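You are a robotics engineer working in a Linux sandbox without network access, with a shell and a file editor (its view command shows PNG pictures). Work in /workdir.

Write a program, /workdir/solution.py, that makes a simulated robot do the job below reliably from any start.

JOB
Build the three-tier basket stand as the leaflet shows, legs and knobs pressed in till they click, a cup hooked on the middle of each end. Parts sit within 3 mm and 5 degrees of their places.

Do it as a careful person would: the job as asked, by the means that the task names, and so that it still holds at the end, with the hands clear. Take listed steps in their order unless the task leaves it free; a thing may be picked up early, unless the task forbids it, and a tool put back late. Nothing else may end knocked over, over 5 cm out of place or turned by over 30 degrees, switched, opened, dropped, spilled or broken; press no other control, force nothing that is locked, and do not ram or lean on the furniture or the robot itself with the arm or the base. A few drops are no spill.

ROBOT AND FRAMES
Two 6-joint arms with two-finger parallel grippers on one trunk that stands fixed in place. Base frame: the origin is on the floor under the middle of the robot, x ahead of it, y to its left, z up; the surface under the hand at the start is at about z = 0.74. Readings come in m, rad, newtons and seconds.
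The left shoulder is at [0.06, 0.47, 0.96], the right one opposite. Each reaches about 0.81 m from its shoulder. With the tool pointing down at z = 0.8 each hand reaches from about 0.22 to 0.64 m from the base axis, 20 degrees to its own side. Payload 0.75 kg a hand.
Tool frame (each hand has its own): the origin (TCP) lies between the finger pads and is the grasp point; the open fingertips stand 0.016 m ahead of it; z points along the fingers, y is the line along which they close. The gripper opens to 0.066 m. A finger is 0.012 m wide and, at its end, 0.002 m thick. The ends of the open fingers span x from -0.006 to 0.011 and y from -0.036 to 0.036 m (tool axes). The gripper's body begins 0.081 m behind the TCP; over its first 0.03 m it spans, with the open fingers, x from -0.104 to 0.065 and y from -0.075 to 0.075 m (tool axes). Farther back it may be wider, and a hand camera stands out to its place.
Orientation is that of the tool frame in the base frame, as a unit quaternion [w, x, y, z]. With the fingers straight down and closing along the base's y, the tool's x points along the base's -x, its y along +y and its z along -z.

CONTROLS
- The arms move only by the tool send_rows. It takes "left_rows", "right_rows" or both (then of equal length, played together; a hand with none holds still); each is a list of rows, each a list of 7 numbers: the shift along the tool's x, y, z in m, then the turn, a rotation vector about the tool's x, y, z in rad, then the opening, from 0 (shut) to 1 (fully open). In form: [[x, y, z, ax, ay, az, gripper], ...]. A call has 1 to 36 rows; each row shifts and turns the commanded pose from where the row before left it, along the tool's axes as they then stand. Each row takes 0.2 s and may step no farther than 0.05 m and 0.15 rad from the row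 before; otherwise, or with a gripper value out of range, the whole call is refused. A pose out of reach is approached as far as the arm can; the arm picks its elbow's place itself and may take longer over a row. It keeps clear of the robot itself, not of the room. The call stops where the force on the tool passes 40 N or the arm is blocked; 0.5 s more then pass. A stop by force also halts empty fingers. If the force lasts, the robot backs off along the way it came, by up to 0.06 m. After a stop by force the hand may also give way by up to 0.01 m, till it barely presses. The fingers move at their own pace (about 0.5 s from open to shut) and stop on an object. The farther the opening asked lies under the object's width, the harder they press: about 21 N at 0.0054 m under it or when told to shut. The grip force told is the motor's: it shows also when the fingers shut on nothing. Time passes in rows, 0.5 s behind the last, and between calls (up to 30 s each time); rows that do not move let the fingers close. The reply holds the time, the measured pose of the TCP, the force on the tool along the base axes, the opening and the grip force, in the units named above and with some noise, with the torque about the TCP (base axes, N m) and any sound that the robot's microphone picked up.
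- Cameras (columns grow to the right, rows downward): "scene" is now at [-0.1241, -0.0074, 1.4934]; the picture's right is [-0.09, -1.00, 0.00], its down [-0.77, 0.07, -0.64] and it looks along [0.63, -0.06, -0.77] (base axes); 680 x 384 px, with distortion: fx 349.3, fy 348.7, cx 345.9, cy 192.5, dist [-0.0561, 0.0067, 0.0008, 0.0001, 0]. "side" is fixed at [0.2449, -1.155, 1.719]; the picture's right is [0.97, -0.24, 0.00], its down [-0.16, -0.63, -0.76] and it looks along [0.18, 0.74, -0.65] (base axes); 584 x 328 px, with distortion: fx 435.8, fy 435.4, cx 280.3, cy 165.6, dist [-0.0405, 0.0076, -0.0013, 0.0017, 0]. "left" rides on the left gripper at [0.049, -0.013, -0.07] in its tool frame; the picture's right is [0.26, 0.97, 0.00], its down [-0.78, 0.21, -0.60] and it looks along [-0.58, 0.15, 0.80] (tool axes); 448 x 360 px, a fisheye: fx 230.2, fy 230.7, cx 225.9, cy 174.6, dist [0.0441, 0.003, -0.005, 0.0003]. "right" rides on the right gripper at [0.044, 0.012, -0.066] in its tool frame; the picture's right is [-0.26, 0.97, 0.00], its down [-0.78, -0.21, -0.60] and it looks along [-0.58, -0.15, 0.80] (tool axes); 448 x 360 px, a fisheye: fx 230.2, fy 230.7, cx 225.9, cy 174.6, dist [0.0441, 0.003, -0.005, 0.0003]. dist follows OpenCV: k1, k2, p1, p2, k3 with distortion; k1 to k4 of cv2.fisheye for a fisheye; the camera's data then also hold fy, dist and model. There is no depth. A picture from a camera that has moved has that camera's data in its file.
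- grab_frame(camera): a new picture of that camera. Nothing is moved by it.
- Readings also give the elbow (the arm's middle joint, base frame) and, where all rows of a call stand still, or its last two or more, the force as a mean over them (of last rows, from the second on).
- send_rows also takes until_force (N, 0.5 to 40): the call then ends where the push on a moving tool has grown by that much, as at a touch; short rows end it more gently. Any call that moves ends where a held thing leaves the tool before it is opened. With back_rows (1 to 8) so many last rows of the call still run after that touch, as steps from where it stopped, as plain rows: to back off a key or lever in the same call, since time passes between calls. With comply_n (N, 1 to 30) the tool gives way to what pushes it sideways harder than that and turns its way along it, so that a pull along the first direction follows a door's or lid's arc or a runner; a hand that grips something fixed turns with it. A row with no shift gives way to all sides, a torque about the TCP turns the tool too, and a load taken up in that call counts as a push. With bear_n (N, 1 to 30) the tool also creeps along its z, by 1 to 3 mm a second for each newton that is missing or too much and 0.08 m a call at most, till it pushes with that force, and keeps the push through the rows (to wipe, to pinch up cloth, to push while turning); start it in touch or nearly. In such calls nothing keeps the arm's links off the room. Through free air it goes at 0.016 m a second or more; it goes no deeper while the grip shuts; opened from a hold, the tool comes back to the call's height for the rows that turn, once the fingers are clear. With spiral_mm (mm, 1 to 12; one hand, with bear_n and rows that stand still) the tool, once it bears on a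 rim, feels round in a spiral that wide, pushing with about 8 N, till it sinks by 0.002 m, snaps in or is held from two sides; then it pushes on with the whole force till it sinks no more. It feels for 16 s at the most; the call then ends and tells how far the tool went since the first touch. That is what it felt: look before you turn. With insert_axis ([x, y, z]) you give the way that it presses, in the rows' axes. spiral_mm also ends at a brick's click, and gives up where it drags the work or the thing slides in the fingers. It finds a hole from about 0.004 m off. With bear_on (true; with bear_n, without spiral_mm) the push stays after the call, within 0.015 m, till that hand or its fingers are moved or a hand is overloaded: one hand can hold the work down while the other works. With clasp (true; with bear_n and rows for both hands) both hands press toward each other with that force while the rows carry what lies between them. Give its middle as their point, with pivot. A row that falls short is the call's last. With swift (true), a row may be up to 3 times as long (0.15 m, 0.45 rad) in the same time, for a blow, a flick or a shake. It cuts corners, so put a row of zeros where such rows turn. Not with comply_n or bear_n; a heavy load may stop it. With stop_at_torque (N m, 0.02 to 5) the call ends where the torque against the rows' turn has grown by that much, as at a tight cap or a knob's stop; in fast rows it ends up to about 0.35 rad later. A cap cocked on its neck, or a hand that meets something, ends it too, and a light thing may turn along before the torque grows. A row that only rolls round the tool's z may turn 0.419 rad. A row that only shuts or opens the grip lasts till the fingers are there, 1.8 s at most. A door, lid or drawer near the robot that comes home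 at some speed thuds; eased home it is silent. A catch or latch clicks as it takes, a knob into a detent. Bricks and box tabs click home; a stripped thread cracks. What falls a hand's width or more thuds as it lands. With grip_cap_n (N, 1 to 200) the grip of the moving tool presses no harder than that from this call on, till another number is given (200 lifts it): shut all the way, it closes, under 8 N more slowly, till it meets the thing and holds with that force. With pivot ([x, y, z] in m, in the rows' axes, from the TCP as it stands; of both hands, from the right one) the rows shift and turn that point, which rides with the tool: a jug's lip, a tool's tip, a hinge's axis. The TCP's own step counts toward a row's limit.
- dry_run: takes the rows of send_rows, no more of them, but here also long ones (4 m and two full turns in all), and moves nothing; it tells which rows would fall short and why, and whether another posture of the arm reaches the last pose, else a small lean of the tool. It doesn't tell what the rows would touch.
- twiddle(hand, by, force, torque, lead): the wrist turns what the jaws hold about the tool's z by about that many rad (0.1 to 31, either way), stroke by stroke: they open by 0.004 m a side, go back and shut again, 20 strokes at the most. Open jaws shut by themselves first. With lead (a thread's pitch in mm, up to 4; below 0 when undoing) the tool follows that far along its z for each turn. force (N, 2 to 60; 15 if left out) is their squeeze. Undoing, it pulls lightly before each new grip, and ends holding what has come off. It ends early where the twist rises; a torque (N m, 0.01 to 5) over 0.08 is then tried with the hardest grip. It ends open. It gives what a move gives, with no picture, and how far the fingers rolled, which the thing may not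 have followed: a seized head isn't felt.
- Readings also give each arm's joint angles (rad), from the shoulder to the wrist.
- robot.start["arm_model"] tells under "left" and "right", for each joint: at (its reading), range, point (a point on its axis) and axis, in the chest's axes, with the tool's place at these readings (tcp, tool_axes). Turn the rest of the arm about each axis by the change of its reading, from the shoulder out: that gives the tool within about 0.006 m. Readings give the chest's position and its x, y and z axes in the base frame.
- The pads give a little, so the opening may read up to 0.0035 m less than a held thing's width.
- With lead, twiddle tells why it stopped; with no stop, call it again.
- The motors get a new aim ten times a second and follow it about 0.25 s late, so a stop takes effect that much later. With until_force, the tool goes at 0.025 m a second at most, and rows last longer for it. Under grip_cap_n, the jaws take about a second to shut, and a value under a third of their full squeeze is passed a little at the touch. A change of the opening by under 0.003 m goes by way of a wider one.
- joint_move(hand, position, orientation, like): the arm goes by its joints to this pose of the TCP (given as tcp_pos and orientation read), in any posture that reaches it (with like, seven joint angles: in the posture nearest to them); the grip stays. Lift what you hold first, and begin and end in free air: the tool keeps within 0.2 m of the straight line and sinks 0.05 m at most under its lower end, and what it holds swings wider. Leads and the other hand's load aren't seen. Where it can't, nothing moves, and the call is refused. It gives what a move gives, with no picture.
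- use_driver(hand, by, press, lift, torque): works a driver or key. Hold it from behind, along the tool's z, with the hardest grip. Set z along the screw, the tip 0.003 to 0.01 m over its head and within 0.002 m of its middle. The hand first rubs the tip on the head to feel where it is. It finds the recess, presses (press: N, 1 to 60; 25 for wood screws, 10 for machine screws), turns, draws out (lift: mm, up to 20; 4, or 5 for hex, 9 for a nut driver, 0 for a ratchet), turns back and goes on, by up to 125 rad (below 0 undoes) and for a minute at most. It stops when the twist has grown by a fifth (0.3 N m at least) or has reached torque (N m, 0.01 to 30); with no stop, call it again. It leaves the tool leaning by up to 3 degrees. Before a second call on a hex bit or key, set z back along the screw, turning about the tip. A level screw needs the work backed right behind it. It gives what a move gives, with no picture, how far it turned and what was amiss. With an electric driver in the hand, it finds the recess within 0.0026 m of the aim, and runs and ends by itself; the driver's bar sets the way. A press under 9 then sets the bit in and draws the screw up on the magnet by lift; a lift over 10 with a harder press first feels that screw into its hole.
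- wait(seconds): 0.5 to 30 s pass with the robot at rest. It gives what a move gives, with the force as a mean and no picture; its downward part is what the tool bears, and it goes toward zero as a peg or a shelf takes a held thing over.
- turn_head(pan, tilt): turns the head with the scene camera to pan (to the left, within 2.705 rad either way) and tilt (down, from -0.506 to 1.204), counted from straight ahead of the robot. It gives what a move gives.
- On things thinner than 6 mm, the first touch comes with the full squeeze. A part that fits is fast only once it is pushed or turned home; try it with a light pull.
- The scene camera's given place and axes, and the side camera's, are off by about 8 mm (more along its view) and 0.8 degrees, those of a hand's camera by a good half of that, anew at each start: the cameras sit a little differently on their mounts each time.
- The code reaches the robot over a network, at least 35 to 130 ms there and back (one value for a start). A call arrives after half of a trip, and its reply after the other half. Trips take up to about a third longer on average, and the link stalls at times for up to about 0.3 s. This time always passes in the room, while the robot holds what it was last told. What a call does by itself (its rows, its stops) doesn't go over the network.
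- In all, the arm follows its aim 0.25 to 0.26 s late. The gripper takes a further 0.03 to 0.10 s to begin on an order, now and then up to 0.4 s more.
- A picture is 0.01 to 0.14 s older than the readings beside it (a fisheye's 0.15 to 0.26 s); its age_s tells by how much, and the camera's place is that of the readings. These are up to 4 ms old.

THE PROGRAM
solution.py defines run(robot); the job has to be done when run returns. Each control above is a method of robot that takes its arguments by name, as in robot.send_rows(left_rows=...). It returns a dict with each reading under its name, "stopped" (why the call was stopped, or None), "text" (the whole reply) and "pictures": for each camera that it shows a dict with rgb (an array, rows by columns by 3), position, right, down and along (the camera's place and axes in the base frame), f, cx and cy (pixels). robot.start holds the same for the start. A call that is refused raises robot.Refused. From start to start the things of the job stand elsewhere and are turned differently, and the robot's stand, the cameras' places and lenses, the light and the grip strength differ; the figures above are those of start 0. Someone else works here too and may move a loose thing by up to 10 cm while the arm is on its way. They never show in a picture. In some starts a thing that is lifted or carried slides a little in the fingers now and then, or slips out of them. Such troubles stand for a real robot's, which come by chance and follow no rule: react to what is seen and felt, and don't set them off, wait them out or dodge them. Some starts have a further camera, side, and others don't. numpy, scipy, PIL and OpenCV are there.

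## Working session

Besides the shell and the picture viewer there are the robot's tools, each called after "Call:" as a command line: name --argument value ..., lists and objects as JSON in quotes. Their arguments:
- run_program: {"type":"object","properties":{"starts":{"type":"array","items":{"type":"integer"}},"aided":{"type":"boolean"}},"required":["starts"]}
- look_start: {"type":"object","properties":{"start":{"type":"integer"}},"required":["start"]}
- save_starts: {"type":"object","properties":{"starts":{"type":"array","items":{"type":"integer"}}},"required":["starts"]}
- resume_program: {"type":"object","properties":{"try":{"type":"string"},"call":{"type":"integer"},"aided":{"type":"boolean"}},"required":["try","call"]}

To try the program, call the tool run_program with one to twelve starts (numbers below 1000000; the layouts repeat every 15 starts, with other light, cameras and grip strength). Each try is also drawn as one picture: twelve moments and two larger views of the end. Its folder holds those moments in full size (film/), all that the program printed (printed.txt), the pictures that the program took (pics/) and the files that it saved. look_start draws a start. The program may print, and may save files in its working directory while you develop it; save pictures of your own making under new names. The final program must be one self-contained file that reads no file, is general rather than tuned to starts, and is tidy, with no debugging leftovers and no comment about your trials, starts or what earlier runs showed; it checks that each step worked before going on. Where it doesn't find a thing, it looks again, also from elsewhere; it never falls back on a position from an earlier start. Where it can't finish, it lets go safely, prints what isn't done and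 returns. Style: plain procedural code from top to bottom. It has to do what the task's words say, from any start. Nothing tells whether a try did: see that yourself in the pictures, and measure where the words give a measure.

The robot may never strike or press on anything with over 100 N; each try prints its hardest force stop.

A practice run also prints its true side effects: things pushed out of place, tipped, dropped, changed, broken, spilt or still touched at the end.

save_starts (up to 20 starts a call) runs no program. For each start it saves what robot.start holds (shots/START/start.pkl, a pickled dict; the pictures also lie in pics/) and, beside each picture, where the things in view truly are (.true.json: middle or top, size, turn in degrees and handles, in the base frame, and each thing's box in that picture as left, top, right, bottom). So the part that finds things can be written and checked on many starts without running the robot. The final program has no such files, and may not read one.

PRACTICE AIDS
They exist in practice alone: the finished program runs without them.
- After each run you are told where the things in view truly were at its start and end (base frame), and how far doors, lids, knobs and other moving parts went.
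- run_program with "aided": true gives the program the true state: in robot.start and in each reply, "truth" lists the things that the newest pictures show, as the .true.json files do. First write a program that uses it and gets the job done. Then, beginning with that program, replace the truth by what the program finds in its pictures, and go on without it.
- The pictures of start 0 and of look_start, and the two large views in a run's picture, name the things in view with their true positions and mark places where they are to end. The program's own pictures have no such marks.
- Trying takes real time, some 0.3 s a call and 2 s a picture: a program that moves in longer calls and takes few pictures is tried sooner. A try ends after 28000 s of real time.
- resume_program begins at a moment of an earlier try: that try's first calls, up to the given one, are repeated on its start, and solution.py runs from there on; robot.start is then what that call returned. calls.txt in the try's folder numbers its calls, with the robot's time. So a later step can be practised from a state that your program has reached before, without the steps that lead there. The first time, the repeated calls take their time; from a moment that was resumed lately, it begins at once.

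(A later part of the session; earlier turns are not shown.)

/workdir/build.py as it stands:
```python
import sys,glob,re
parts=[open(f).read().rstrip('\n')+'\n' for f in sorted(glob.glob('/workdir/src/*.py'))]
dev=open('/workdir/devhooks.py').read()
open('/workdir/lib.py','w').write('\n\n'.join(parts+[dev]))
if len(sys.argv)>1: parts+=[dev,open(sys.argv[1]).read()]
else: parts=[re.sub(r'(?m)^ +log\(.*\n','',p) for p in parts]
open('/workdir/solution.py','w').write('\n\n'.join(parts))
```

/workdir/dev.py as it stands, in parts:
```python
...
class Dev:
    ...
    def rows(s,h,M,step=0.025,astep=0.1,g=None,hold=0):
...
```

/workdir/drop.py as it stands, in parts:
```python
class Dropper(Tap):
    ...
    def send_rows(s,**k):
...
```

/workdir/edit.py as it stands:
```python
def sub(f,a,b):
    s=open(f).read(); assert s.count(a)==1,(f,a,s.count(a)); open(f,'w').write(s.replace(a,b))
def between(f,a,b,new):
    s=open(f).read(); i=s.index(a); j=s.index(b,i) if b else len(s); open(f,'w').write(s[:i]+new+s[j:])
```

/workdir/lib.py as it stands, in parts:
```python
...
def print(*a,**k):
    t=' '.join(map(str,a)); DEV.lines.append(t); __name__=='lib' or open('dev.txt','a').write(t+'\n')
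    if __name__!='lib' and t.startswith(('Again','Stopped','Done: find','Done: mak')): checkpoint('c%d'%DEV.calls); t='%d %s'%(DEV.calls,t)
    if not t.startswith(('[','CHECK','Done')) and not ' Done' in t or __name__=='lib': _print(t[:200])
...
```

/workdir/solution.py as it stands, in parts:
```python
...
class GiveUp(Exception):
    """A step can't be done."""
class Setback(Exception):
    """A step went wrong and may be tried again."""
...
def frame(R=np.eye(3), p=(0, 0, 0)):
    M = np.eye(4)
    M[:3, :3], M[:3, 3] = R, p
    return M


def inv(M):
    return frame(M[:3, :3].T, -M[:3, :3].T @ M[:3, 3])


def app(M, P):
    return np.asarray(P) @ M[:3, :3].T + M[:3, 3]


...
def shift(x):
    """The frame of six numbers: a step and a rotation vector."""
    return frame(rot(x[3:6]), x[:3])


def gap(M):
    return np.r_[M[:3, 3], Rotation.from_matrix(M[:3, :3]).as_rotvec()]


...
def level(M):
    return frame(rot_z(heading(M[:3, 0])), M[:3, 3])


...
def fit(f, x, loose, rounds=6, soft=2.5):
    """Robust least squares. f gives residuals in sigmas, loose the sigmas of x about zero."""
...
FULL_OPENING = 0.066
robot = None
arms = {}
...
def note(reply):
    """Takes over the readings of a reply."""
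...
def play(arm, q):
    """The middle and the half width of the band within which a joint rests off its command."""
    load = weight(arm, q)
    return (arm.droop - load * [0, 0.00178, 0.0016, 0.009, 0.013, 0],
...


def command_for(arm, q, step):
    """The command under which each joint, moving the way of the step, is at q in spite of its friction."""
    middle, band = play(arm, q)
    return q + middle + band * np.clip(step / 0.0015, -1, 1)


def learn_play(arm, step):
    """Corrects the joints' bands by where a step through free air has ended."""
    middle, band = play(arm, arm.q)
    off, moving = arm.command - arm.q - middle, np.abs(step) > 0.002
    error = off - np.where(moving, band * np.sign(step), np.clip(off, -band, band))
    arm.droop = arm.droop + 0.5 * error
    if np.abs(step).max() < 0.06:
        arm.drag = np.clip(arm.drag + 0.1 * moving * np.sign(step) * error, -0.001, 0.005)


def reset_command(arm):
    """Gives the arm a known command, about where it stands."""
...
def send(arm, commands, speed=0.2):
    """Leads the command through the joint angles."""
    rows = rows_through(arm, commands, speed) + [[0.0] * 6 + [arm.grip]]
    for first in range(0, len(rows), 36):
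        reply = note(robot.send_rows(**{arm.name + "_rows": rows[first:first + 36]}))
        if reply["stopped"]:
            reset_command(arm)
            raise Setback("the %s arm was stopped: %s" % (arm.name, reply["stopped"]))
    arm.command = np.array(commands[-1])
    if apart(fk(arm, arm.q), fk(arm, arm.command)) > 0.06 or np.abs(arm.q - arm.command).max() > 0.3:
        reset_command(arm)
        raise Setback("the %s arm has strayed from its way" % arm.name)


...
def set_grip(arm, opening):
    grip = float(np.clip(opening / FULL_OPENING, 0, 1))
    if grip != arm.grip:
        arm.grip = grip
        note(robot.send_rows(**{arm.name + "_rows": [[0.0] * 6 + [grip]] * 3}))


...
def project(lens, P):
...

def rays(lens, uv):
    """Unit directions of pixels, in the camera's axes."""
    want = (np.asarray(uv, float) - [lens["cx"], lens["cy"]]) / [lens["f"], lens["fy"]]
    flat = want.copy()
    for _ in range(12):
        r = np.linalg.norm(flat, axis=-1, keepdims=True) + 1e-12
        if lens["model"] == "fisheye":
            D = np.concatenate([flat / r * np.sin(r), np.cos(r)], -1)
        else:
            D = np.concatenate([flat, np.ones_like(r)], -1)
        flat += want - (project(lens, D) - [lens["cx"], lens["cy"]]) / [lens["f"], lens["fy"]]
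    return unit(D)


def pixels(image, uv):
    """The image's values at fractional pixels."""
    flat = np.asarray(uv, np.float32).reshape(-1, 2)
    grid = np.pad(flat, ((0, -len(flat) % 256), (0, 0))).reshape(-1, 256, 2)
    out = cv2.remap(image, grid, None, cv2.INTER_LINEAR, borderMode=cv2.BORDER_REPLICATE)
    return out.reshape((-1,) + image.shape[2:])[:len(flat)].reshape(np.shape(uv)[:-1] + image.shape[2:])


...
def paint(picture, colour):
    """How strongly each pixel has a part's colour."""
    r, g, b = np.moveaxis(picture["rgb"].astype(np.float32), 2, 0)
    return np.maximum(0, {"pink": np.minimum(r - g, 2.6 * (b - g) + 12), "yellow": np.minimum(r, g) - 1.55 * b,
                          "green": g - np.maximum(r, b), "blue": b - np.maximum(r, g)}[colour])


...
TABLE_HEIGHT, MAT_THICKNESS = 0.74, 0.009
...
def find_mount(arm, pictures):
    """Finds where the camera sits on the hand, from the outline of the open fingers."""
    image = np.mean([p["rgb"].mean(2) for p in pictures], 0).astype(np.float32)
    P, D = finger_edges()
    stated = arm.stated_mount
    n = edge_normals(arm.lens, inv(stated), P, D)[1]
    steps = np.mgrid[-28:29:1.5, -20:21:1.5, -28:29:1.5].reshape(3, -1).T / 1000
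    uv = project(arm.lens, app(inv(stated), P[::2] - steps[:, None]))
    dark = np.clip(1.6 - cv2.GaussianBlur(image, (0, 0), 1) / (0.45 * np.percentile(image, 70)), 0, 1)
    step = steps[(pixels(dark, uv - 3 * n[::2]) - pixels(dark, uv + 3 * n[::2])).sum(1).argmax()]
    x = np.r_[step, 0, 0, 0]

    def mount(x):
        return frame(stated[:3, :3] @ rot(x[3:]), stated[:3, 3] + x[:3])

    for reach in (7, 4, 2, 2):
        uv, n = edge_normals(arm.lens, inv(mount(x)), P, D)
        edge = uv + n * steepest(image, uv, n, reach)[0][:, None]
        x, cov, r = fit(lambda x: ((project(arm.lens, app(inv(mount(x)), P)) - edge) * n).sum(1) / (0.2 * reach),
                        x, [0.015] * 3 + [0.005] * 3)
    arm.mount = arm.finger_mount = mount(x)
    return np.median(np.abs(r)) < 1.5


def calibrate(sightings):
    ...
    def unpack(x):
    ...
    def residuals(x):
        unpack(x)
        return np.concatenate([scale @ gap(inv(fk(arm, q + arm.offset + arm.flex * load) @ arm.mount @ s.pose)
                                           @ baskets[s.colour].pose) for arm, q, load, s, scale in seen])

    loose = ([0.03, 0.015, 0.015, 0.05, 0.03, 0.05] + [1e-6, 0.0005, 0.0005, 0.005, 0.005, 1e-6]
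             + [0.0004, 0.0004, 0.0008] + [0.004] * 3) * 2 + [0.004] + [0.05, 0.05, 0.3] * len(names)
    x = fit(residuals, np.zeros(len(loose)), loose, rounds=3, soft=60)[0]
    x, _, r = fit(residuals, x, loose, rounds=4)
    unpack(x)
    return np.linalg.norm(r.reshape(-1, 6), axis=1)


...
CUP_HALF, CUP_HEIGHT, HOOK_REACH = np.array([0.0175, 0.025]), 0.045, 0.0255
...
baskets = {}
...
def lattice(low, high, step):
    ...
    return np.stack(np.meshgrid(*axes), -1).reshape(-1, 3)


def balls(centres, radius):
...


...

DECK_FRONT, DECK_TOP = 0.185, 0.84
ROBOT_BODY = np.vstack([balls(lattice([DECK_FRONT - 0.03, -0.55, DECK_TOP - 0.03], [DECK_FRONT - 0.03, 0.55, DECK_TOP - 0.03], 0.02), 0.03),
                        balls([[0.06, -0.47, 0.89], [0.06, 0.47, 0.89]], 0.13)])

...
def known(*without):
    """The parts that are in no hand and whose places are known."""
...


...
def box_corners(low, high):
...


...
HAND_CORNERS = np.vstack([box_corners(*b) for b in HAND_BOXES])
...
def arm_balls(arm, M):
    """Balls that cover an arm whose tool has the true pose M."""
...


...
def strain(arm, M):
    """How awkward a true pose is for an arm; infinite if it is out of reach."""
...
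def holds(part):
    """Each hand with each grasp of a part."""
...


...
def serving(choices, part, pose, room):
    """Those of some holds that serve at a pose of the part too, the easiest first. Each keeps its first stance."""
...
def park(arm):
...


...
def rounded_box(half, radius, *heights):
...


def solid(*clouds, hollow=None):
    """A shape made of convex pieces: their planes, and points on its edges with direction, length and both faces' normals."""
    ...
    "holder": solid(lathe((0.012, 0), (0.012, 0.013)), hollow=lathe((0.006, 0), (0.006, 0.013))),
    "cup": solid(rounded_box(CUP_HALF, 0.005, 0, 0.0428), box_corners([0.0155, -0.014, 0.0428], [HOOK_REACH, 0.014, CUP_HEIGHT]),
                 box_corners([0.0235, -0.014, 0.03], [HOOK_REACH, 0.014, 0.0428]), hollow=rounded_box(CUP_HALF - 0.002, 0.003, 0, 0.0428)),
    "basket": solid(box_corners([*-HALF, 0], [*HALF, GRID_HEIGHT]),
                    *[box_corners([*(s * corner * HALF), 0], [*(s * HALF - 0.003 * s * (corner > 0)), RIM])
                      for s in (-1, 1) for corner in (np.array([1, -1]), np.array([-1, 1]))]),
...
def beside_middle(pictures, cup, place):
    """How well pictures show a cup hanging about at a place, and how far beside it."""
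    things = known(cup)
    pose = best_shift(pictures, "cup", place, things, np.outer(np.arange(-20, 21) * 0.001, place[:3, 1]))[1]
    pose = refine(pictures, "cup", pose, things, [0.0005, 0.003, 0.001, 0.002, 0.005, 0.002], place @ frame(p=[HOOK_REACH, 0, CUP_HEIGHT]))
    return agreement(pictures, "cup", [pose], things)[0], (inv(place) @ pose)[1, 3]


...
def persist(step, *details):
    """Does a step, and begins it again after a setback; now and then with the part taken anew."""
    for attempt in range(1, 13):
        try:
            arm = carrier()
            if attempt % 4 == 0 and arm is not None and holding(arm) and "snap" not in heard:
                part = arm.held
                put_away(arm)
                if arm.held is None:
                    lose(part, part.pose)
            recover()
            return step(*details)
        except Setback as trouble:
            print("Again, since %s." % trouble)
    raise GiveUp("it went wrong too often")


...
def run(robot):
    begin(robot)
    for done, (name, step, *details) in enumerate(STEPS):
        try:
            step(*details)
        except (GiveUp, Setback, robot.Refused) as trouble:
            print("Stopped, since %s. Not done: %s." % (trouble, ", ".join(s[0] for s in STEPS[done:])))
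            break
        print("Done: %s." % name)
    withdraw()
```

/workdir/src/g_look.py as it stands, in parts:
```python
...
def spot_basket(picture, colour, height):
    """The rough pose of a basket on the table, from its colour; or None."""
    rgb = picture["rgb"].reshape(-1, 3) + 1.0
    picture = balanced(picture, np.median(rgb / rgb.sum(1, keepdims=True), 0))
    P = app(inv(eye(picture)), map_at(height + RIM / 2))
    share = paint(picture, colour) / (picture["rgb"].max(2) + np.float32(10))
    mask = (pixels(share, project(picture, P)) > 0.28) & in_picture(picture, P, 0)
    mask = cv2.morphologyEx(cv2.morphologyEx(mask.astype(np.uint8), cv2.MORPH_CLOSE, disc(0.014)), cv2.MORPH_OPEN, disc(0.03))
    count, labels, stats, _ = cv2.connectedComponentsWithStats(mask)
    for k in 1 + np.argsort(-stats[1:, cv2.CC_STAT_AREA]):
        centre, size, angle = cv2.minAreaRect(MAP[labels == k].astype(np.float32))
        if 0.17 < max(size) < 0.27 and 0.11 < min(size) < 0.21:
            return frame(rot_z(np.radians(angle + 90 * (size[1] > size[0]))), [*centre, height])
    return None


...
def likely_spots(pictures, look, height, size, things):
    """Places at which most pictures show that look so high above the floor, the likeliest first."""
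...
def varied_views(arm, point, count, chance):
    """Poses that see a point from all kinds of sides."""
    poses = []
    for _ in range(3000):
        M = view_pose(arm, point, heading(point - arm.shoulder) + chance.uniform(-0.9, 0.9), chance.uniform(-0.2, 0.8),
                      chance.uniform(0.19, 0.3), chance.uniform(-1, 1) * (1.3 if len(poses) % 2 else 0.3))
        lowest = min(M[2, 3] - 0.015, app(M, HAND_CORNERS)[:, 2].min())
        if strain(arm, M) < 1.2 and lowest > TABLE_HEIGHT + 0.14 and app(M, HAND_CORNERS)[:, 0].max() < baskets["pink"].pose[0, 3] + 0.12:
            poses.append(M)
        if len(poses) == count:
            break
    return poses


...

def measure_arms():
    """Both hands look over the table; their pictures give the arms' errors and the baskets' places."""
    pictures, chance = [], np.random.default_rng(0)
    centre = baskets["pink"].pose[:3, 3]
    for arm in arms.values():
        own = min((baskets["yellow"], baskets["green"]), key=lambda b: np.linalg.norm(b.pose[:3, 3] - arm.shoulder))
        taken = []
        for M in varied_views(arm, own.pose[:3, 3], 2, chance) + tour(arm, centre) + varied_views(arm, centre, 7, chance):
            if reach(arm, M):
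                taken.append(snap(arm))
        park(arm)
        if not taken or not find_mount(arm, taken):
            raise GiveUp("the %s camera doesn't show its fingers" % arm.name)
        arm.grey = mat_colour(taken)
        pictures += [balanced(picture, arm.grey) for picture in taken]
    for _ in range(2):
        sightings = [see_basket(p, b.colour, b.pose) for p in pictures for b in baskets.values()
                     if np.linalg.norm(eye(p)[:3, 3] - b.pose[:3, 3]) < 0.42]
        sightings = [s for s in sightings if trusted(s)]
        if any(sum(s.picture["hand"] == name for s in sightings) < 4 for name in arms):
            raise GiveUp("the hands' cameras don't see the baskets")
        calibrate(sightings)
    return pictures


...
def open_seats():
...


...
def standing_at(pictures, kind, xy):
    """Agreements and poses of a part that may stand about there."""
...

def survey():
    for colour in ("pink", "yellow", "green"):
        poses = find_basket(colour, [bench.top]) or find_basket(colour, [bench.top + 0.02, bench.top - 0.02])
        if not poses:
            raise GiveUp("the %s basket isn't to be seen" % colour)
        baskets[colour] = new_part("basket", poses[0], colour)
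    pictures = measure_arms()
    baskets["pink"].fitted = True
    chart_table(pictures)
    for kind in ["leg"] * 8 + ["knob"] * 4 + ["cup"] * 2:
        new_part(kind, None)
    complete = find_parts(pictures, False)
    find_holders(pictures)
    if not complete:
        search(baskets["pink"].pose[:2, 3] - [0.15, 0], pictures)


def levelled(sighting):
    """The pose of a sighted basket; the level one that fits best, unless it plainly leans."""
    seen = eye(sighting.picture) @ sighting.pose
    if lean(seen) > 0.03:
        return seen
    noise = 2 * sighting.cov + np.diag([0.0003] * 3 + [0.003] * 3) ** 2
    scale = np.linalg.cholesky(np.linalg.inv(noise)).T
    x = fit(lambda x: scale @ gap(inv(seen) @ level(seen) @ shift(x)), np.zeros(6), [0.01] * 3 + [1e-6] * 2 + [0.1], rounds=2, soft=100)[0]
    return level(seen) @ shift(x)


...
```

```bash
cd /workdir && mkdir -p old/v051pre && cp src/* old/v051pre/ && cat devhooks.py && cat full.py && cat drop.py && cat t_dry.py && cat dry.sh && cat t_survey.py && grep -n '.\{131,\}' src/*
```

```text
# ---- dev hooks
import pickle, time, sys, os
np.set_printoptions(linewidth=200, suppress=True, precision=1)
DEV = SimpleNamespace(calls=0, pics=[], truth=None, t=0)
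class Tap:
    def __init__(s, r): s.r = r; s.start = r.start; s.Refused = r.Refused
    def __getattr__(s, n):
        f = getattr(s.r, n)
        def g(**k):
            DEV.calls += 1; r = f(**k)
            if r.get('truth'): DEV.truth = r['truth']
            if 't' in r: DEV.t = r['t']
            DEV.reply = r
            if r.get('heard') or r.get('stopped'): print('[%d] %s HEARD %s STOPPED %s'%(DEV.calls,n,r.get('heard'),r.get('stopped')))
            return r
        return g
_snap = snap
def snap(arm):
    p = _snap(arm); p['call'] = DEV.calls; p['truth'] = DEV.truth; DEV.pics.append(dict(p)); return p
STATE = ['arms', 'baskets', 'parts', 'scenery', 'bench']
def checkpoint(name):
    g = globals(); pickle.dump({k: g[k] for k in STATE if k in g}, open(f'ck_{name}.pkl', 'wb')); print('CHECKPOINT', name, 'call', DEV.calls, 't', DEV.t, 'cpu %.0f'%time.process_time())
def restore(r, path):
    global robot
    robot = r; g = globals()
    for k, v in pickle.load(open(path, 'rb')).items():
        if isinstance(v, dict): g[k].clear(); g[k].update(v)
        elif isinstance(v, list): g[k][:] = v
        else: g[k].__dict__.update(v.__dict__)
    for a in arms.values(): a.__dict__.setdefault('grey',np.ones(3))
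def dump():
    for p in DEV.pics: p.pop('tensor',None); p.pop('grain',None)
    pickle.dump(DEV.pics, open('pics.pkl', 'wb')); pickle.dump(DEV.log, open('log.pkl', 'wb')); pickle.dump(DEV.moves, open('moves.pkl', 'wb'))
def truth(name, near=None):
    c = [t for t in DEV.truth if name in t['name']]
    return c if near is None else min(c, key=lambda t: np.linalg.norm(np.subtract(t['centre'][:len(near)], near)))
def mm(v): return np.round(np.asarray(v) * 1000, 1)
def resume(r,path):
    r=Tap(r); DEV.truth=r.start.get('truth'); restore(r,'/workdir/runs/'+path); note(r.start); return r
def rectify(pic,origin,e1,e2,w,h,step=0.0002):
    x,y=np.meshgrid(np.arange(-w,w+1e-9,step),np.arange(h,-h-1e-9,-step))
    P=np.asarray(origin)+x[...,None]*e1+y[...,None]*e2
    im=np.ascontiguousarray(pixels(pic['rgb'],project(pic,app(inv(eye(pic)),P))))
    for k in range(-int(h*100),int(h*100)+1):
        v=int(round((h-k*0.01)/step)); cv2.line(im,(0,v),(8,v),(255,255,0),1); cv2.putText(im,'%.0f'%(np.dot(origin,e2)*1000+k*10),(9,v+4),0,0.35,(255,255,0),1)
    for k in range(-int(w*100),int(w*100)+1):
        u=int(round((w+k*0.01)/step)); cv2.line(im,(u,0),(u,8),(255,255,0),1)
    return im
def side_view(pic,c,w,h,step=0.0002):
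    d=unit((np.asarray(c)-eye(pic)[:3,3])*[1,1,0]); return rectify(pic,c,np.cross(d,EZ),EZ,w,h,step)
def save_row(name,ims):
    H=max(i.shape[0] for i in ims); cv2.imwrite(name,np.hstack([np.pad(i,((0,H-i.shape[0]),(0,3),(0,0))) for i in ims])[...,::-1])
def tpose(t,off=(0,0.002,0)):
    return frame(rot_z(np.radians(t['yaw'])),np.array([*t['centre'][:2],t['foot_top_z'][0]])+off)
def hear():
    h=list(heard); heard.clear(); return h
def tell(t): return '%s %s yaw %.0f tilt %d z %s'%(t['name'][:6],t['centre'],t['yaw'],t['tilt'],t['foot_top_z'])
def draw(p,kind,pose,things=(),size=80,zoom=4,also=None):
    M=inv(eye(p))@pose; c=project(p,app(M,np.mean(BOUNDS[kind],0)))
    im=cv2.resize(cv2.getRectSubPix(p['rgb'],(size,size),tuple(map(float,c))),None,fx=zoom,fy=zoom,interpolation=cv2.INTER_CUBIC)
    for X,col in ((also,(0,255,255)),(pose,(255,0,0))):
        if X is None: continue
        P,D,con=outline(p,kind,X,things)
        for uv in (project(p,app(inv(eye(p))@X,P))-c+size/2)*zoom-0.5: cv2.circle(im,tuple(np.round(uv*16).astype(int)),14,col,-1,cv2.LINE_AA,4)
    return im
DEV.log=[]; DEV.moves=[]; DEV.sounds=[]
def log(what,*a):
    import copy
    if what in('relocate','load'):
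        part,pics,pose,score=a[:4]; old=a[4] if len(a)>4 else part.pose; arm=arms[pics[0]['hand']]; A=true_pose(arm)[:3,:3] if what=='load' else np.eye(3)
        d=np.r_[A.T@(pose-old)[:3,3],A.T@gap(pose@inv(old))[3:]]; txt='%s %.2f %s'%(part.kind,score,mm(d))
        if what=='load' and DEV.truth and truth(part.kind): t=truth(part.kind,middle(part.kind,pose)); txt+=' true %s tilt %d/%d'%(mm(np.subtract(t['centre'],middle(part.kind,pose))),t['tilt'],np.degrees(lean(pose)))
        DEV.log.append(dict(what=what,kind=part.kind,pic={k:v for k,v in pics[0].items() if k not in('tensor','grain')},pose=pose,old=old,score=score,call=DEV.calls))
    elif what=='grip': txt='%.1f %s'%(a[0].opening*1000,mm((inv(a[1])@true_pose(a[0]))[:3,3]))
    elif what=='move':
        arm,path,speed,free=a; DEV.moves.append(dict(call=DEV.calls,hand=arm.name,path=np.array(path),q=arm.q,c=arm.command,speed=speed,free=free,droop=arm.droop,drag=arm.drag,force=arm.force,opening=arm.opening)); return
    elif what=='found': txt=a[0]+' '+' '.join('%.2f%s%s/%d'%(s,'' if possible(a[0],M) else 'x',mm(M[:3,3]).round(),np.degrees(lean(M))) for s,M in sorted(a[1],key=lambda f:-f[0])[:(10 if len([p for p in parts if p.pose is None])>2 else 4)])
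    elif what in('lineup','advance','stir'):
        arm,d=a; out=unit((true_pose(arm)[:3,3]-arm.shoulder)*[1,1,0]); A=np.array([out,np.cross(EZ,out),EZ]); txt='%s F%s'%(mm(A@d),(A@arm.force).round())
    elif what=='close': txt='None' if a[1] is None else '%s %s'%(mm(gap(inv(a[0].pose)@levelled(a[1]))),a[1].count)
    elif what=='hung':
        pics,b,H,pose,score=a; txt='%d %.2f %s'%(len(pics),score,mm(gap(inv(H)@pose)))
        if DEV.truth and truth('green') and truth('cup'): txt+=' true %s'%mm(gap(inv(tpose(truth('cup',H[:3,3]),(0,0,0)))@tpose(truth('green')[0],(0,0,0))))[:3]
    elif what=='relay': txt='%s by %s cost %.2f tilt %.1f to %s lean %.1f'%(a[0].name,a[1].arm.name,a[1].cost,np.pi-lean(a[1].grasp.pose),mm(a[2][:3,3]),lean(a[2]))
    elif what=='plan':
        if a[2] is not None: return
        part,p=a[:2]; txt='%s at %s '%(part.name,mm(part.pose[:3,3]))+('NONE' if p is None else '%s cost %.2f tilt %.1f'%(p.arm.name,p.cost,np.pi-lean(p.grasp.pose)))
    elif what in('enter','press'):
        arm,place=a; txt='%s F%s %s'%(mm(app(true_pose(arm),arm.in_hand[:3,3])-place[:3,3]),arm.force,heard)
    elif what=='done':
        arm,part=a; txt=part.name; checkpoint('%s%d'%(part.kind,sum(p.fitted and p.kind==part.kind for p in parts)))
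    elif what=='held': txt='None' if a[1] is None else '%s %s'%(mm(gap(inv(a[0])@eye(a[1].picture)@a[1].pose)),a[1].count)
    elif what=='ease': txt='%s %s %.2f'%(a[0].kind,mm(a[0].pose[:3,3]),a[1])
    else: txt=' '.join(map(str,a))
    print('[%d] %s %s'%(DEV.calls,what,txt))
def loadpic(path):
    import json
    d=json.load(open(path[:-4]+'.json')); p=dict(d); p['rgb']=cv2.imread(path)[...,::-1].copy(); h=path[:-4].split('_')[-1]; p['file']=path
    if h in arms: p.update(hand=h,q=ik(arms[h],camera_frame(p)@inv(arms[h].stated_mount)))
    return p
_print=print
DEV.lines=[]
def print(*a,**k):
    t=' '.join(map(str,a)); DEV.lines.append(t); __name__=='lib' or open('dev.txt','a').write(t+'\n')
    if __name__!='lib' and t.startswith(('Again','Stopped','Done: find','Done: mak')): checkpoint('c%d'%DEV.calls); t='%d %s'%(DEV.calls,t)
    if not t.startswith(('[','CHECK','Done')) and not ' Done' in t or __name__=='lib': _print(t[:200])
_run=run
def go_on(r,first):
    g=globals(); g['begin']=lambda r:None; del STEPS[:first]; _run(r)
def run(r):
    try: test(r)
    except (GiveUp,Setback) as e: print('FAILED',repr(e),'call',DEV.calls)
    finally: dump(); print('end call',DEV.calls,'t',DEV.t,'cpu %.0f'%time.process_time(),'MB',__import__('resource').getrusage(0).ru_maxrss//1024)
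def test(r):
    r=Tap(r); DEV.truth=r.start.get('truth'); _run(r)
class Dropper(Tap):
    def __init__(s,r,rate): Tap.__init__(s,r); s.rng=np.random.default_rng(int(abs(r.start['left_tcp_pos'][0])*1e4)); s.plan={}; s.rate=rate
    def send_rows(s,**k):
        (key,rows),=k.items(); arm=arms[key[:-5]]; f=Tap.__getattr__(s,'send_rows')
        if arm.held is not None and rows[0][6]==0 and any(rows[0][:6]) and 'snap' not in heard and other(arm).held is None:
            n=s.plan.setdefault(id(arm.held),int(s.rng.integers(2,40)) if s.rng.random()<s.rate[arm.held.kind] else 10**6)
            s.plan[id(arm.held)]=n-len(rows)
            if n<len(rows):
                s.plan[id(arm.held)]=10**6; wide=min(1,(arm.opening+.014)/.066)
                r=f(**{key:rows[:n]+[[0]*6+[wide]]*3+[[0]*6+[0]]*3}); note(r)
                print('DROP',arm.held.name,'at',mm(middle(arm.held.kind,true_pose(arm)@arm.in_hand)).round(),'call',DEV.calls,'opening %.1f'%(1000*arm.opening))
                return dict(r,stopped='test drop')
        return f(**k)
def test(r):
    r=Dropper(r,dict(leg=.25,knob=.25,cup=.5,basket=.25)); DEV.truth=r.start.get('truth'); _run(r)
# dry planning of the whole job, no robot
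import sys,time
from off import *
L=lib
def follow(arm,path,speed=0,free=True): arm.q=np.array(path[-1])
def set_grip(arm,o): arm.opening=o if o else getattr(arm,'want',0)
def look(arm,point,**k):
    for M in views(arm,point,**k):
        if reach(arm,M): return True
    raise Setback('no view')
def sight(arm,b,guess,point=None):
    look(arm,middle('basket',guess) if point is None else point); return SimpleNamespace(picture=dict(eye=np.eye(4)),pose=guess,cov=np.eye(6)*1e-8,count=[99,1,9])
_grip=L.grip
def grip(part,hold,planned): hold.arm.want=hold.grasp.width; _grip(part,hold,planned)
def press(*a): heard.add('snap')
flip=[0]
def see_hung(cup,b,end):
    point=app(b.pose,[end*.08,0,RIM]); arm=min(arms.values(),key=lambda a:np.linalg.norm(true_pose(a)[:3,3]-point))
    look(arm,point,square_to=.5*b.pose[:3,1],flattest=.75); flip[0]^=1; return .003*flip[0]
out=[]
def log(w,*a):
    if w=='plan' and a[2] is None: out.append('%s:%s'%(a[0].kind[0],'-' if a[1] is None else '%s%.1f/%.1f'%(a[1].arm.name[0].upper(),a[1].cost,np.pi-lean(a[1].grasp.pose))))
    if w=='drag': out.append('drag %s %s'%(a[0],mm(a[2]).round()))
    if w=='relay': out.append('>%s%.1f%s'%(a[1].arm.name[0].upper(),a[1].cost,(a[2][:3,3]*100).round().astype(int)))
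for k,v in dict(learn_play=lambda *a:None,follow=follow,set_grip=set_grip,sight=sight,grip=grip,press=press,see_hung=see_hung,log=log,snap=lambda a:None,relocate=lambda *a:True,check_load=lambda a:None,relax=lambda a:None,see_basket=lambda *a:None,print=lambda t:t.startswith('Done') or out.append('\n   '+t+'\n')).items(): setattr(L,k,v)
L.begin=lambda r:None; del STEPS[0]
def nofind(*a): return []
L.find_basket=nofind
def search(*a):
    for p in parts:
        if p.pose is None: p.pose=p.last
L.search=search
def dry(n,change=None):
    restore(None,folder(n)+'/ck_parts.pkl'); out.clear(); t=time.time()
    for a in arms.values(): a.held=None
    baskets['pink'].fitted=True
    if change: change()
    L._run(SimpleNamespace(Refused=OSError)); print(n,'%.0fs'%(time.time()-t),' '.join(out),flush=True)
if __name__=='__main__':
    for n in map(int,sys.argv[1:]): dry(n)
python3 t_dry.py 9 0 1 2 3 4 5 6 > tmp/s1.txt 2>&1 & python3 t_dry.py 7 8 10 11 12 13 14 > tmp/s2.txt 2>&1; wait; cat tmp/s1.txt tmp/s2.txt | grep -v '^ *$' | awk '!s[$0]++' | cut -c1-320 | tail -50
import sys,time
from off import *
S=surveys(); S=S[int(sys.argv[2])::2] if sys.argv[2] in '01' else [f for f in S if any(f.endswith(a) for a in sys.argv[2:])]
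for f in S:
    pics=load_survey(f); t=time.time(); chart_table(pics); sc={}
    for kind in ["leg"] * 8 + ["knob"] * 4 + ["cup"] * 2: new_part(kind,None)
    if sys.argv[1]=='0': lib.log=lambda w,k,found:sc.update({k:found})
    else: lib.print=lambda *a:sys.stdout.write(' '.join(a)+'\n')
    ok=find_parts(pics,sys.argv[1]=='1'); find_holders(pics)
    T=aligned_truth(pics); err=[]
    for p in parts:
        if p.kind in('leg','knob','cup') and p.pose is not None:
            d,tt=min(((np.linalg.norm(c-middle(p.kind,p.pose)),t_) for k,c,t_ in T if k==p.kind),key=lambda x:x[0]); err.append((d,abs(tt['tilt']-np.degrees(lean(p.pose)))))
    s=''
    for k,found in sc.items():
        s+=' %s %.2f/%.2f'%(k,min([a for a,M in found if any(M is p.pose for p in parts)],default=0),max([a for a,M in found if possible(k,M)],default=0))
    print(f[14:],ok,'maxerr %.1f tilt %.0f'%(1000*max(e[0] for e in err),max(e[1] for e in err)),'holders',sum(p.kind=='holder' for p in parts),s,mm(MAP[bench.mat].mean(0)-baskets["pink"].pose[:2,3]),flush=True)
src/e_plan.py:60:ROBOT_BODY = np.vstack([balls(lattice([DECK_FRONT - 0.03, -0.55, DECK_TOP - 0.03], [DECK_FRONT - 0.03, 0.55, DECK_TOP - 0.03], 0.02), 0.03),
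src/e_plan.py:182:    "cup": [hold([-0.004 * t * np.cos(a), 0, 0.033], a, t, 0.05, 0.066, 0.3 * t) for a in ALONG for t in (0, 0.2, 0.4, 0.6, 0.8, 0.95, 1.1)]
src/e_plan.py:227:    return [SimpleNamespace(arm=arm, grasp=grasp, cost=grasp.cost, stance=None) for arm in arms.values() for grasp in GRASPS[part.kind]]
src/e_plan.py:241:            found.append(SimpleNamespace(arm=c.arm, grasp=c.grasp, cost=c.cost + cost, stance=stance if c.stance is None else c.stance))
src/f_small.py:40:                 box_corners([0.0235, -0.014, 0.03], [HOOK_REACH, 0.014, 0.0428]), hollow=rounded_box(CUP_HALF - 0.002, 0.003, 0, 0.0428)),
src/g_look.py:98:    lines = [(a, d) for a in np.arange(-0.5, 0.5, 0.02) for d in np.percentile(sheet @ rot_z(a)[:2, 0], 1) + np.arange(-3, 8) * 0.003]
src/g_look.py:230:        if strain(arm, M) < 1.2 and lowest > TABLE_HEIGHT + 0.14 and app(M, HAND_CORNERS)[:, 0].max() < baskets["pink"].pose[0, 3] + 0.12:
src/g_look.py:342:            found = [f for xy in likely_spots(pictures, look, height, size, screens)[:count] for f in standing_at(pictures, kind, xy)]
src/g_look.py:347:                found += [seek(nearest_views(pictures, middle(kind, place), others), kind, place, others) for place in open_seats() if kind != "cup"]
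src/g_look.py:435:    x = fit(lambda x: scale @ gap(inv(seen) @ level(seen) @ shift(x)), np.zeros(6), [0.01] * 3 + [1e-6] * 2 + [0.1], rounds=2, soft=100)[0]
src/h_job.py:138:    spots = [xy for xy in MAP[::7, ::7][flat[::7, ::7]] if (np.linalg.norm(room[:, :2] - xy, axis=1) - room[:, 3]).min() > size + 0.028]
src/h_job.py:151:        reach = [min(np.linalg.norm(pose[:2, 3] - h.arm.shoulder[:2]) for h in (some[0], some[-1])) for some in (takings, settings)]
src/h_job.py:226:        choices = serving([h for h in holds(basket) if h.arm is not giver], basket, pose, np.vstack([room, arm_balls(giver, tool)]))
src/h_job.py:413:    pose = refine(pictures, "cup", pose, things, [0.0005, 0.003, 0.001, 0.002, 0.005, 0.002], place @ frame(p=[HOOK_REACH, 0, CUP_HEIGHT]))
```

```bash
cd /workdir && cat > tmp/e1.py <<'EOF'
import re,glob
from edit import *
A,B,C,D,E,F,G,H=sorted(glob.glob('/workdir/src/*.py'))
def rx(f,a,b):
    s=open(f).read(); open(f,'w').write(re.sub(a,b,s))
between(C,'def rays(','def pixels(','')
sub(C,', "blue": b - np.maximum(r, g)}','}')
sub(C,"How strongly each pixel has a part's colour.","How strongly each pixel has a basket's colour.")
sub(D,'''    x, _, r = fit(residuals, x, loose, rounds=4)
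    unpack(x)
    return np.linalg.norm(r.reshape(-1, 6), axis=1)''','''    unpack(fit(residuals, x, loose, rounds=4)[0])''')
sub(D,'''        x, cov, r = fit(lambda x: ((project(arm.lens, app(inv(mount(x)), P)) - edge) * n).sum(1) / (0.2 * reach),
                        x,''','''        x, _, r = fit(lambda x: ((project(arm.lens, app(inv(mount(x)), P)) - edge) * n).sum(1) / (0.2 * reach),
                      x,''')
sub(G,'count, labels, stats, _ = cv2','_, labels, stats, _ = cv2')
for f in (E,G,H,'t_dry.py'): rx(f,r'\breach\(arm','go_to(arm')
rx(E,r'(?<![\w.])hold\(','new_grasp('); rx(E,r'askew_hold\(','askew_grasp(')
rx(F,r'\bbehind\(','hidden_by(')
rx(B,r'\bline\(arm','straight_way(arm')
sub(B,'''    middle, band = play(arm, q)
    return q + middle''','''    sag, band = play(arm, q)
    return q + sag''')
sub(B,'''    middle, band = play(arm, arm.q)
    off, moving = arm.command - arm.q - middle''','''    sag, band = play(arm, arm.q)
    off, moving = arm.command - arm.q - sag''')
sub(B,'''    grip = float(np.clip(opening / FULL_OPENING, 0, 1))
    if grip != arm.grip:
        arm.grip = grip
        note(robot.send_rows(**{arm.name + "_rows": [[0.0] * 6 + [grip]] * 3}))''','''    share = float(np.clip(opening / FULL_OPENING, 0, 1))
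    if share != arm.grip:
        arm.grip = share
        note(robot.send_rows(**{arm.name + "_rows": [[0.0] * 6 + [share]] * 3}))''')
# long lines
sub(E,'''DECK_FRONT, DECK_TOP = 0.185, 0.84
ROBOT_BODY = np.vstack([balls(lattice([DECK_FRONT - 0.03, -0.55, DECK_TOP - 0.03], [DECK_FRONT - 0.03, 0.55, DECK_TOP - 0.03], 0.02), 0.03),
''','''DECK_FRONT, DECK_TOP = 0.185, 0.84
ROBOT_BODY = np.vstack([balls(lattice([0, -0.55, 0], [0, 0.55, 0], 0.02) + [DECK_FRONT - 0.03, 0, DECK_TOP - 0.03], 0.03),
''')
sub(E,'''0.05, 0.066, 0.3 * t) for a in ALONG for t in (0, 0.2, 0.4, 0.6, 0.8, 0.95, 1.1)]''','''0.05, 0.066, 0.3 * t)
            for a in ALONG for t in (0, 0.2, 0.4, 0.6, 0.8, 0.95, 1.1)]''')
sub(E,'''cost=grasp.cost, stance=None) for arm in''','''cost=grasp.cost, stance=None)
            for arm in''')
sub(E,'''            found.append(SimpleNamespace(arm=c.arm, grasp=c.grasp, cost=c.cost + cost, stance=stance if c.stance is None else c.stance))''',
'''            stance = stance if c.stance is None else c.stance
            found.append(SimpleNamespace(arm=c.arm, grasp=c.grasp, cost=c.cost + cost, stance=stance))''')
sub(F,'''    "cup": solid(rounded_box(CUP_HALF, 0.005, 0, 0.0428), box_corners([0.0155, -0.014, 0.0428], [HOOK_REACH, 0.014, CUP_HEIGHT]),
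                 box_corners([0.0235, -0.014, 0.03], [HOOK_REACH, 0.014, 0.0428]), hollow=rounded_box(CUP_HALF - 0.002, 0.003, 0, 0.0428)),''',
'''    "cup": solid(rounded_box(CUP_HALF, 0.005, 0, 0.0428),
                 box_corners([0.0155, -0.014, 0.0428], [HOOK_REACH, 0.014, CUP_HEIGHT]),
                 box_corners([0.0235, -0.014, 0.03], [HOOK_REACH, 0.014, 0.0428]),
                 hollow=rounded_box(CUP_HALF - 0.002, 0.003, 0, 0.0428)),''')
sub(G,'''for a in np.arange(-0.5, 0.5, 0.02) for d in''','''for a in np.arange(-0.5, 0.5, 0.02)
             for d in''')
sub(G,'''        lowest = min(M[2, 3] - 0.015, app(M, HAND_CORNERS)[:, 2].min())
        if strain(arm, M) < 1.2 and lowest > TABLE_HEIGHT + 0.14 and app(M, HAND_CORNERS)[:, 0].max() < baskets["pink"].pose[0, 3] + 0.12:''',
'''        corners = app(M, HAND_CORNERS)
        lowest, farthest = min(M[2, 3] - 0.015, corners[:, 2].min()), corners[:, 0].max()
        if strain(arm, M) < 1.2 and lowest > TABLE_HEIGHT + 0.14 and farthest < baskets["pink"].pose[0, 3] + 0.12:''')
sub(G,'''            found = [f for xy in likely_spots(pictures, look, height, size, screens)[:count] for f in standing_at(pictures, kind, xy)]''',
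'''            spots = likely_spots(pictures, look, height, size, screens)
            found = [f for xy in spots[:count] for f in standing_at(pictures, kind, xy)]''')
sub(G,'''kind, place, others) for place in open_seats() if kind != "cup"]''','''kind, place, others)
                          for place in open_seats() if kind != "cup"]''')
sub(G,'''    x = fit(lambda x: scale @ gap(inv(seen) @ level(seen) @ shift(x)), np.zeros(6), [0.01] * 3 + [1e-6] * 2 + [0.1], rounds=2, soft=100)[0]''',
'''    loose = [0.01] * 3 + [1e-6] * 2 + [0.1]
    x = fit(lambda x: scale @ gap(inv(seen) @ level(seen) @ shift(x)), np.zeros(6), loose, rounds=2, soft=100)[0]''')
sub(H,'''flat[::7, ::7]] if (np''','''flat[::7, ::7]]
             if (np''')
sub(H,'''        reach = [min(np.linalg.norm(pose[:2, 3] - h.arm.shoulder[:2]) for h in (some[0], some[-1])) for some in (takings, settings)]''',
'''        reach = [min(np.linalg.norm(pose[:2, 3] - h.arm.shoulder[:2]) for h in (some[0], some[-1]))
                 for some in (takings, settings)]''')
sub(H,'''        choices = serving([h for h in holds(basket) if h.arm is not giver], basket, pose, np.vstack([room, arm_balls(giver, tool)]))''',
'''        choices = [h for h in holds(basket) if h.arm is not giver]
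        choices = serving(choices, basket, pose, np.vstack([room, arm_balls(giver, tool)]))''')
sub(H,'''    things = known(cup)
    pose = best_shift''','''    things, hook = known(cup), place @ frame(p=[HOOK_REACH, 0, CUP_HEIGHT])
    pose = best_shift''')
sub(H,'''0.002, 0.005, 0.002], place @ frame(p=[HOOK_REACH, 0, CUP_HEIGHT]))''','''0.002, 0.005, 0.002], hook)''')
# survey that can be begun afresh
sub(G,'''def measure_arms():''','''def measure_arms(chance):''')
sub(G,'''    pictures, chance = [], np.random.default_rng(0)
    centre = baskets["pink"].pose[:3, 3]
''','''    pictures, centre = [], baskets["pink"].pose[:3, 3]
''')
sub(G,'''        taken = []
        for M in varied''','''        taken, arm.grey = [], np.ones(3)
        for M in varied''')
sub(G,'''def survey():
    for colour''','''def find_everything(chance):
    for colour''')
sub(G,'pictures = measure_arms()','pictures = measure_arms(chance)')
sub(G,'''def levelled(sighting):''','''def survey():
    """Finds all that the job needs; begins afresh with other views if something stays unseen."""
    for attempt in range(3):
        try:
            for arm in arms.values():
                park(arm)
            for notes in (parts, baskets, scenery):
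                notes.clear()
            return find_everything(np.random.default_rng(attempt))
        except (GiveUp, Setback) as trouble:
            print("Again, since %s." % trouble)
    raise GiveUp("not everything is to be found")


def levelled(sighting):''')
sub(B,'''        reply = note(robot.send_rows(**{arm.name + "_rows": rows[first:first + 36]}))
        if reply["stopped"]:
            reset_command(arm)
            raise Setback("the %s arm was stopped: %s" % (arm.name, reply["stopped"]))''',
'''        try:
            stopped = note(robot.send_rows(**{arm.name + "_rows": rows[first:first + 36]}))["stopped"]
        except robot.Refused as reason:
            stopped = reason
        if stopped:
            reset_command(arm)
            raise Setback("the %s arm was stopped: %s" % (arm.name, stopped))''')
EOF
PYTHONPATH=. python3 tmp/e1.py && python3 build.py && python3 unused.py; grep -c '.\{121,\}' solution.py; grep -n 'ground(\|bench.top\|bench.mat' src/g_look.py | head -40; cat off.py
```

```text
unused top ['run']
dups []
begin shadows {'robot'}
solid UNDEFINED {'hollow'}
run shadows {'robot'}
long lines 1 of 2211 132
36
89:    bench.mat = (np.abs((MAP - centre) @ rot_z(angle)[:2, :2]) < MAT_HALF).all(2)
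101:    foot = frame(rot_z(angle)) @ frame(p=[distance, 0, bench.top - MAT_THICKNESS])
114:    bench.top = pink[2, 3]
115:    layers = [np.ma.array(warmth(rgb), mask=~seen) for rgb, seen in overhead(pictures, bench.top - 0.004, baskets.values())]
121:    labels = cv2.connectedComponents(opened(plain & ~bench.mat & (MAP[..., 0] > pink[0, 3] + 0.1), 0.018))[1]
143:    for rgb, seen in overhead(pictures, np.maximum(floor_under(MAP), bench.top) + height, things):
363:            new_part("holder", frame(p=[*pose[:2, 3], bench.top]))
416:        poses = find_basket(colour, [bench.top]) or find_basket(colour, [bench.top + 0.02, bench.top - 0.02])
481:    heights = [basket.pose[2, 3]] if basket.fitted else [bench.top, top_basket().pose[2, 3] + TIER + 0.007, bench.top + 0.04]
import lib,pickle,glob,json
from lib import *
del print
def folder(n): return sorted(glob.glob(f'/workdir/runs/02[234]_start{n}'))[0]
def load(n):
    f=folder(n); restore(None,f+'/ck_cal.pkl'); return pickle.load(open(f+'/pics.pkl','rb'))
def alltruth(pics):
    T={}
    for p in pics:
        for t in p['truth'] or []: T[(t['name'],tuple(t['centre']))]=t
    return list(T.values())
def grid(name,ims,cols):
    H=max(i.shape[0] for i in ims);W=max(i.shape[1] for i in ims)
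    ims=[np.pad(i,((0,H-i.shape[0]),(0,W-i.shape[1]),(0,0))) for i in ims]
    while len(ims)%cols: ims.append(ims[0]*0)
    cv2.imwrite(name,np.vstack([np.hstack(ims[i:i+cols]) for i in range(0,len(ims),cols)])[...,::-1])
def best_views(pics,kind,pose,things,count=6):
    c=app(pose,np.mean(BOUNDS[kind],0))
    return sorted([p for p in pics if in_sight(p,c[None],things)[0]],key=lambda p:np.linalg.norm(eye(p)[:3,3]-c))[:count]
def aligned_truth(pics):
    T=alltruth(pics); a=np.array([b.pose[:2,3] for c,b in baskets.items() if c!='pink']); b=np.array([[t for t in T if c in t['name']][0]['centre'][:2] for c in baskets if c!='pink'])
    W=frame(rot_z(heading(a[1]-a[0])-heading(b[1]-b[0]))); W[:2,3]=a.mean(0)-app(W,np.r_[b.mean(0),0])[:2]; W[2,3]=baskets['pink'].pose[2,3]-0.749
    out=[]
    for t in T:
        k=[k for k in SHAPES if k in t['name']]
        if k: out.append((k[0],app(W,t['centre']),t))
    return out
def surveys():
    out=[folder(n) for n in range(15)]
    for f in sorted(glob.glob('/workdir/runs/03[24-9]_start*')+glob.glob('/workdir/runs/0[4-9]?_start*')):
        if os.path.exists(f+'/pics.pkl') and os.path.exists(f+'/dev.txt') and open(f+'/dev.txt').read(400).count('found leg'): out.append(f)
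    return out
def load_survey(f):
    import re
    if os.path.exists(f+'/ck_cal.pkl'): restore(None,f+'/ck_cal.pkl'); pics=pickle.load(open(f+'/pics.pkl','rb'))
    else:
        t=open(f+'/dev.txt').read(); c=int(re.search(r'\[(\d+)\] found leg',t).group(1)); restore(None,f+'/ck_%s.pkl'%re.search(r'CHECKPOINT (\S+)',t).group(1))
        pics=[p for p in pickle.load(open(f+'/pics.pkl','rb')) if p['call']<=c]
    parts[:]=[]; [setattr(a,"grey",np.ones(3)) for a in arms.values()]
    for c,b in baskets.items(): parts.append(b)
    scenery.clear(); bench.mat=np.ones(MAP.shape[:2],bool); baskets['pink'].fitted=True
    for a in arms.values(): a.grey=mat_colour([p for p in pics if p["hand"]==a.name])
    return [balanced(p,arms[p["hand"]].grey) for p in pics]
```

```bash
cd /workdir && cat > tmp/e2.py <<'EOF'
import re,glob
from edit import *
A,B,C,D,E,F,G,H=sorted(glob.glob('/workdir/src/*.py'))
sub(H,'''        except Setback as trouble:
            print("Again, since %s." % trouble)''','''        except (Setback, np.linalg.LinAlgError) as trouble:
            print("Again, since %s." % trouble)''')
sub(H,'''        except (GiveUp, Setback, robot.Refused) as trouble:''','''        except Exception as trouble:''')
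sub(H,'''            except Setback as trouble:
                print("While clearing''','''            except (Setback, robot.Refused) as trouble:
                print("While clearing''')
EOF
PYTHONPATH=. python3 tmp/e2.py && python3 build.py && grep -n '.\{121,\}' solution.py | cut -c1-150
```

```text
157:    return sum(9.8 * mass * (np.arange(6) < joints) * (axes[:, 1] * (p - points)[:, 0] - axes[:, 0] * (p - points)[:, 1])
539:    sets = [(floor_holes()[1], EX, EY, HOLE_STENCIL, reach, None, 0.3), (TUBES, EX, EY, TUBE_STENCIL, reach + 1, TUBE_MASK, 0.3)]
547:    x, cov, r = fit(lambda x: ((project(picture, app(M @ shift(x), P)) - uv) / sigma).ravel(), np.zeros(6), loose, soft=soft)
596:    return SimpleNamespace(picture=picture, colour=colour, pose=M, cov=cov, count=count, surprise=apart(eye(picture) @ M, guess))
729:ROBOT_BODY = np.vstack([balls(lattice([0, -0.55, 0], [0, 0.55, 0], 0.02) + [DECK_FRONT - 0.03, 0, DECK_TOP - 0.03], 0.03),
734:    part = SimpleNamespace(kind=kind, pose=pose, colour=colour, name=(colour + " " if colour else "") + kind, fitted=False)
790:        shapes += [box(*bounds) @ inv(load[1]) for bounds in (CUP_BOXES if load[0].kind == "cup" else [BOUNDS[load[0].kind]])]
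800:    return np.vstack([balls(np.linspace(points[2], points[3], 7), 0.05), balls(np.linspace(points[3], M[:3, 3], 6), 0.05),
832:    grasp = new_grasp(np.array([0.0197 - 0.0047 * askew ** 3, 0, 0.001]), azimuth, tilt, 0.02 + 0.01 * askew, 0.032 + 0.012 * askew,
855:    + [new_grasp([0, 0, 0.025], a, t, width, 0.066, 2, FINGERTIP) for azimuths, width in ((ALONG, 0.05), (ACROSS, 0.036))
935:        stops = [moved(M, up * EZ + back * inward) for up in (0, 0.04, 0.09, 0.15, 0.23, 0.3) for back in (0, 0.05, 0.12, 0.2)]
936:        stops += [backed(M, 0.06), moved(backed(M, 0.06), 0.1 * EZ), frame(pointing(heading(-inward), 0.7), M[:3, 3] + 0.2 * EZ)]
943:        for path in sorted(paths, key=lambda p: np.linalg.norm(np.diff(p, axis=0) * [1, 1, 1, 0.3, 0.5, 0.2], axis=1).sum()):
996:    """A shape made of convex pieces: their planes, and points on its edges with direction, length and both faces' normals."""
1053:    """The visible points of a part's edges in its own frame, their steps along the edge, and which lie on its contour."""
1082:    """How well the pictures' edges follow a part's at each of several poses near the first: about 0 for nothing, 1 at best."""
1137:    for turn, tilt, distance in itertools.product((0, -0.5, 0.5, -1, 1), np.arange(0.15, flattest + 0.01, 0.2), distances):
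1165:    mask = cv2.morphologyEx(cv2.morphologyEx(mask.astype(np.uint8), cv2.MORPH_CLOSE, disc(0.014)), cv2.MORPH_OPEN, disc(0.03))
1189:    return np.median(np.vstack([rgb[seen & (abs(outside - 0.03) < 0.015)] for rgb, seen in layers] + [np.full((1, 3), 100)]), 0)
1240:    layers = [np.ma.array(warmth(rgb), mask=~seen) for rgb, seen in overhead(pictures, bench.top - 0.004, baskets.values())]
1281:    return [p for p in sorted(pictures, key=distance) if distance(p) < 0.48 and in_sight(p, around, things).sum() > 4][:count]
1294:HALF_TURNS = {"cup": frame(rot_z(np.pi)), "leg": frame(rot_y(np.pi), LEG_LENGTH * EZ), "knob": frame(rot_y(np.pi), 0.04 * EZ)}
1318:    tried = [refine(pictures[:3], kind, pose, things, [0.012, 0.012, 0.005, 0.1, 0.1, 0.3], reaches=reaches) for pose in poses]
1342:    for x, y, tilt in ((-0.14, 0.44, -0.2), (0.08, 0.44, 0.25), (0.08, 0.22, 0.3), (-0.14, 0.22, -0.1), (-0.15, 0.02, 0.1)):
1344:        choices = [view_pose(arm, point, heading(point - arm.shoulder), tilt + more, 0.3) for more in (0, 0.15, 0.3, 0.45)]
1368:    return sighting.count[1] > 0 or sighting.count[2] >= 4 or (baskets[sighting.colour].fitted and sighting.surprise < 0.005)
1377:        for M in varied_views(arm, own.pose[:3, 3], 2, chance) + tour(arm, centre) + varied_views(arm, centre, 7, chance):
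1429:        return [seek_turned(pictures, kind, [resting(kind, rot_z(a), xy, height) for a in np.arange(10) * np.pi / 5], things)]
1451:    poses = [resting(kind, rot_z(a) @ R, xy, height) for R in FALLEN[kind] for a in np.arange(count) * 2 * np.pi / count]
1604:    heights = [basket.pose[2, 3]] if basket.fitted else [bench.top, top_basket().pose[2, 3] + TIER + 0.007, bench.top + 0.04]
1747:    flat = sum(cv2.erode(area.astype(np.uint8), disc(2 * size + 0.04)) for area in (bench.mat, bench.table & ~bench.mat)) > 0
1751:    standing = [resting(part.kind, R, xy, ground(xy)) for xy in spots for R in (turns if part.kind == "cup" else turns[:1])]
1797:        if bench.table[map_cell(swept[-1])].all() and serving(holds(part), part, moved(part.pose, 0.7 * length * along), room):
1803:                passed = [(M, everything), (moved(M, 0.04 * EZ), everything), (moved(M, way / 2), room), (moved(M, way), room)]
2015:    """How far a cup hangs beside the middle of a basket's end, measured against the basket in two pictures that agree."""
2115:    """The part that a hand holds, or else the loose one for the first of the places, leaving suitable ones for the others."""
```

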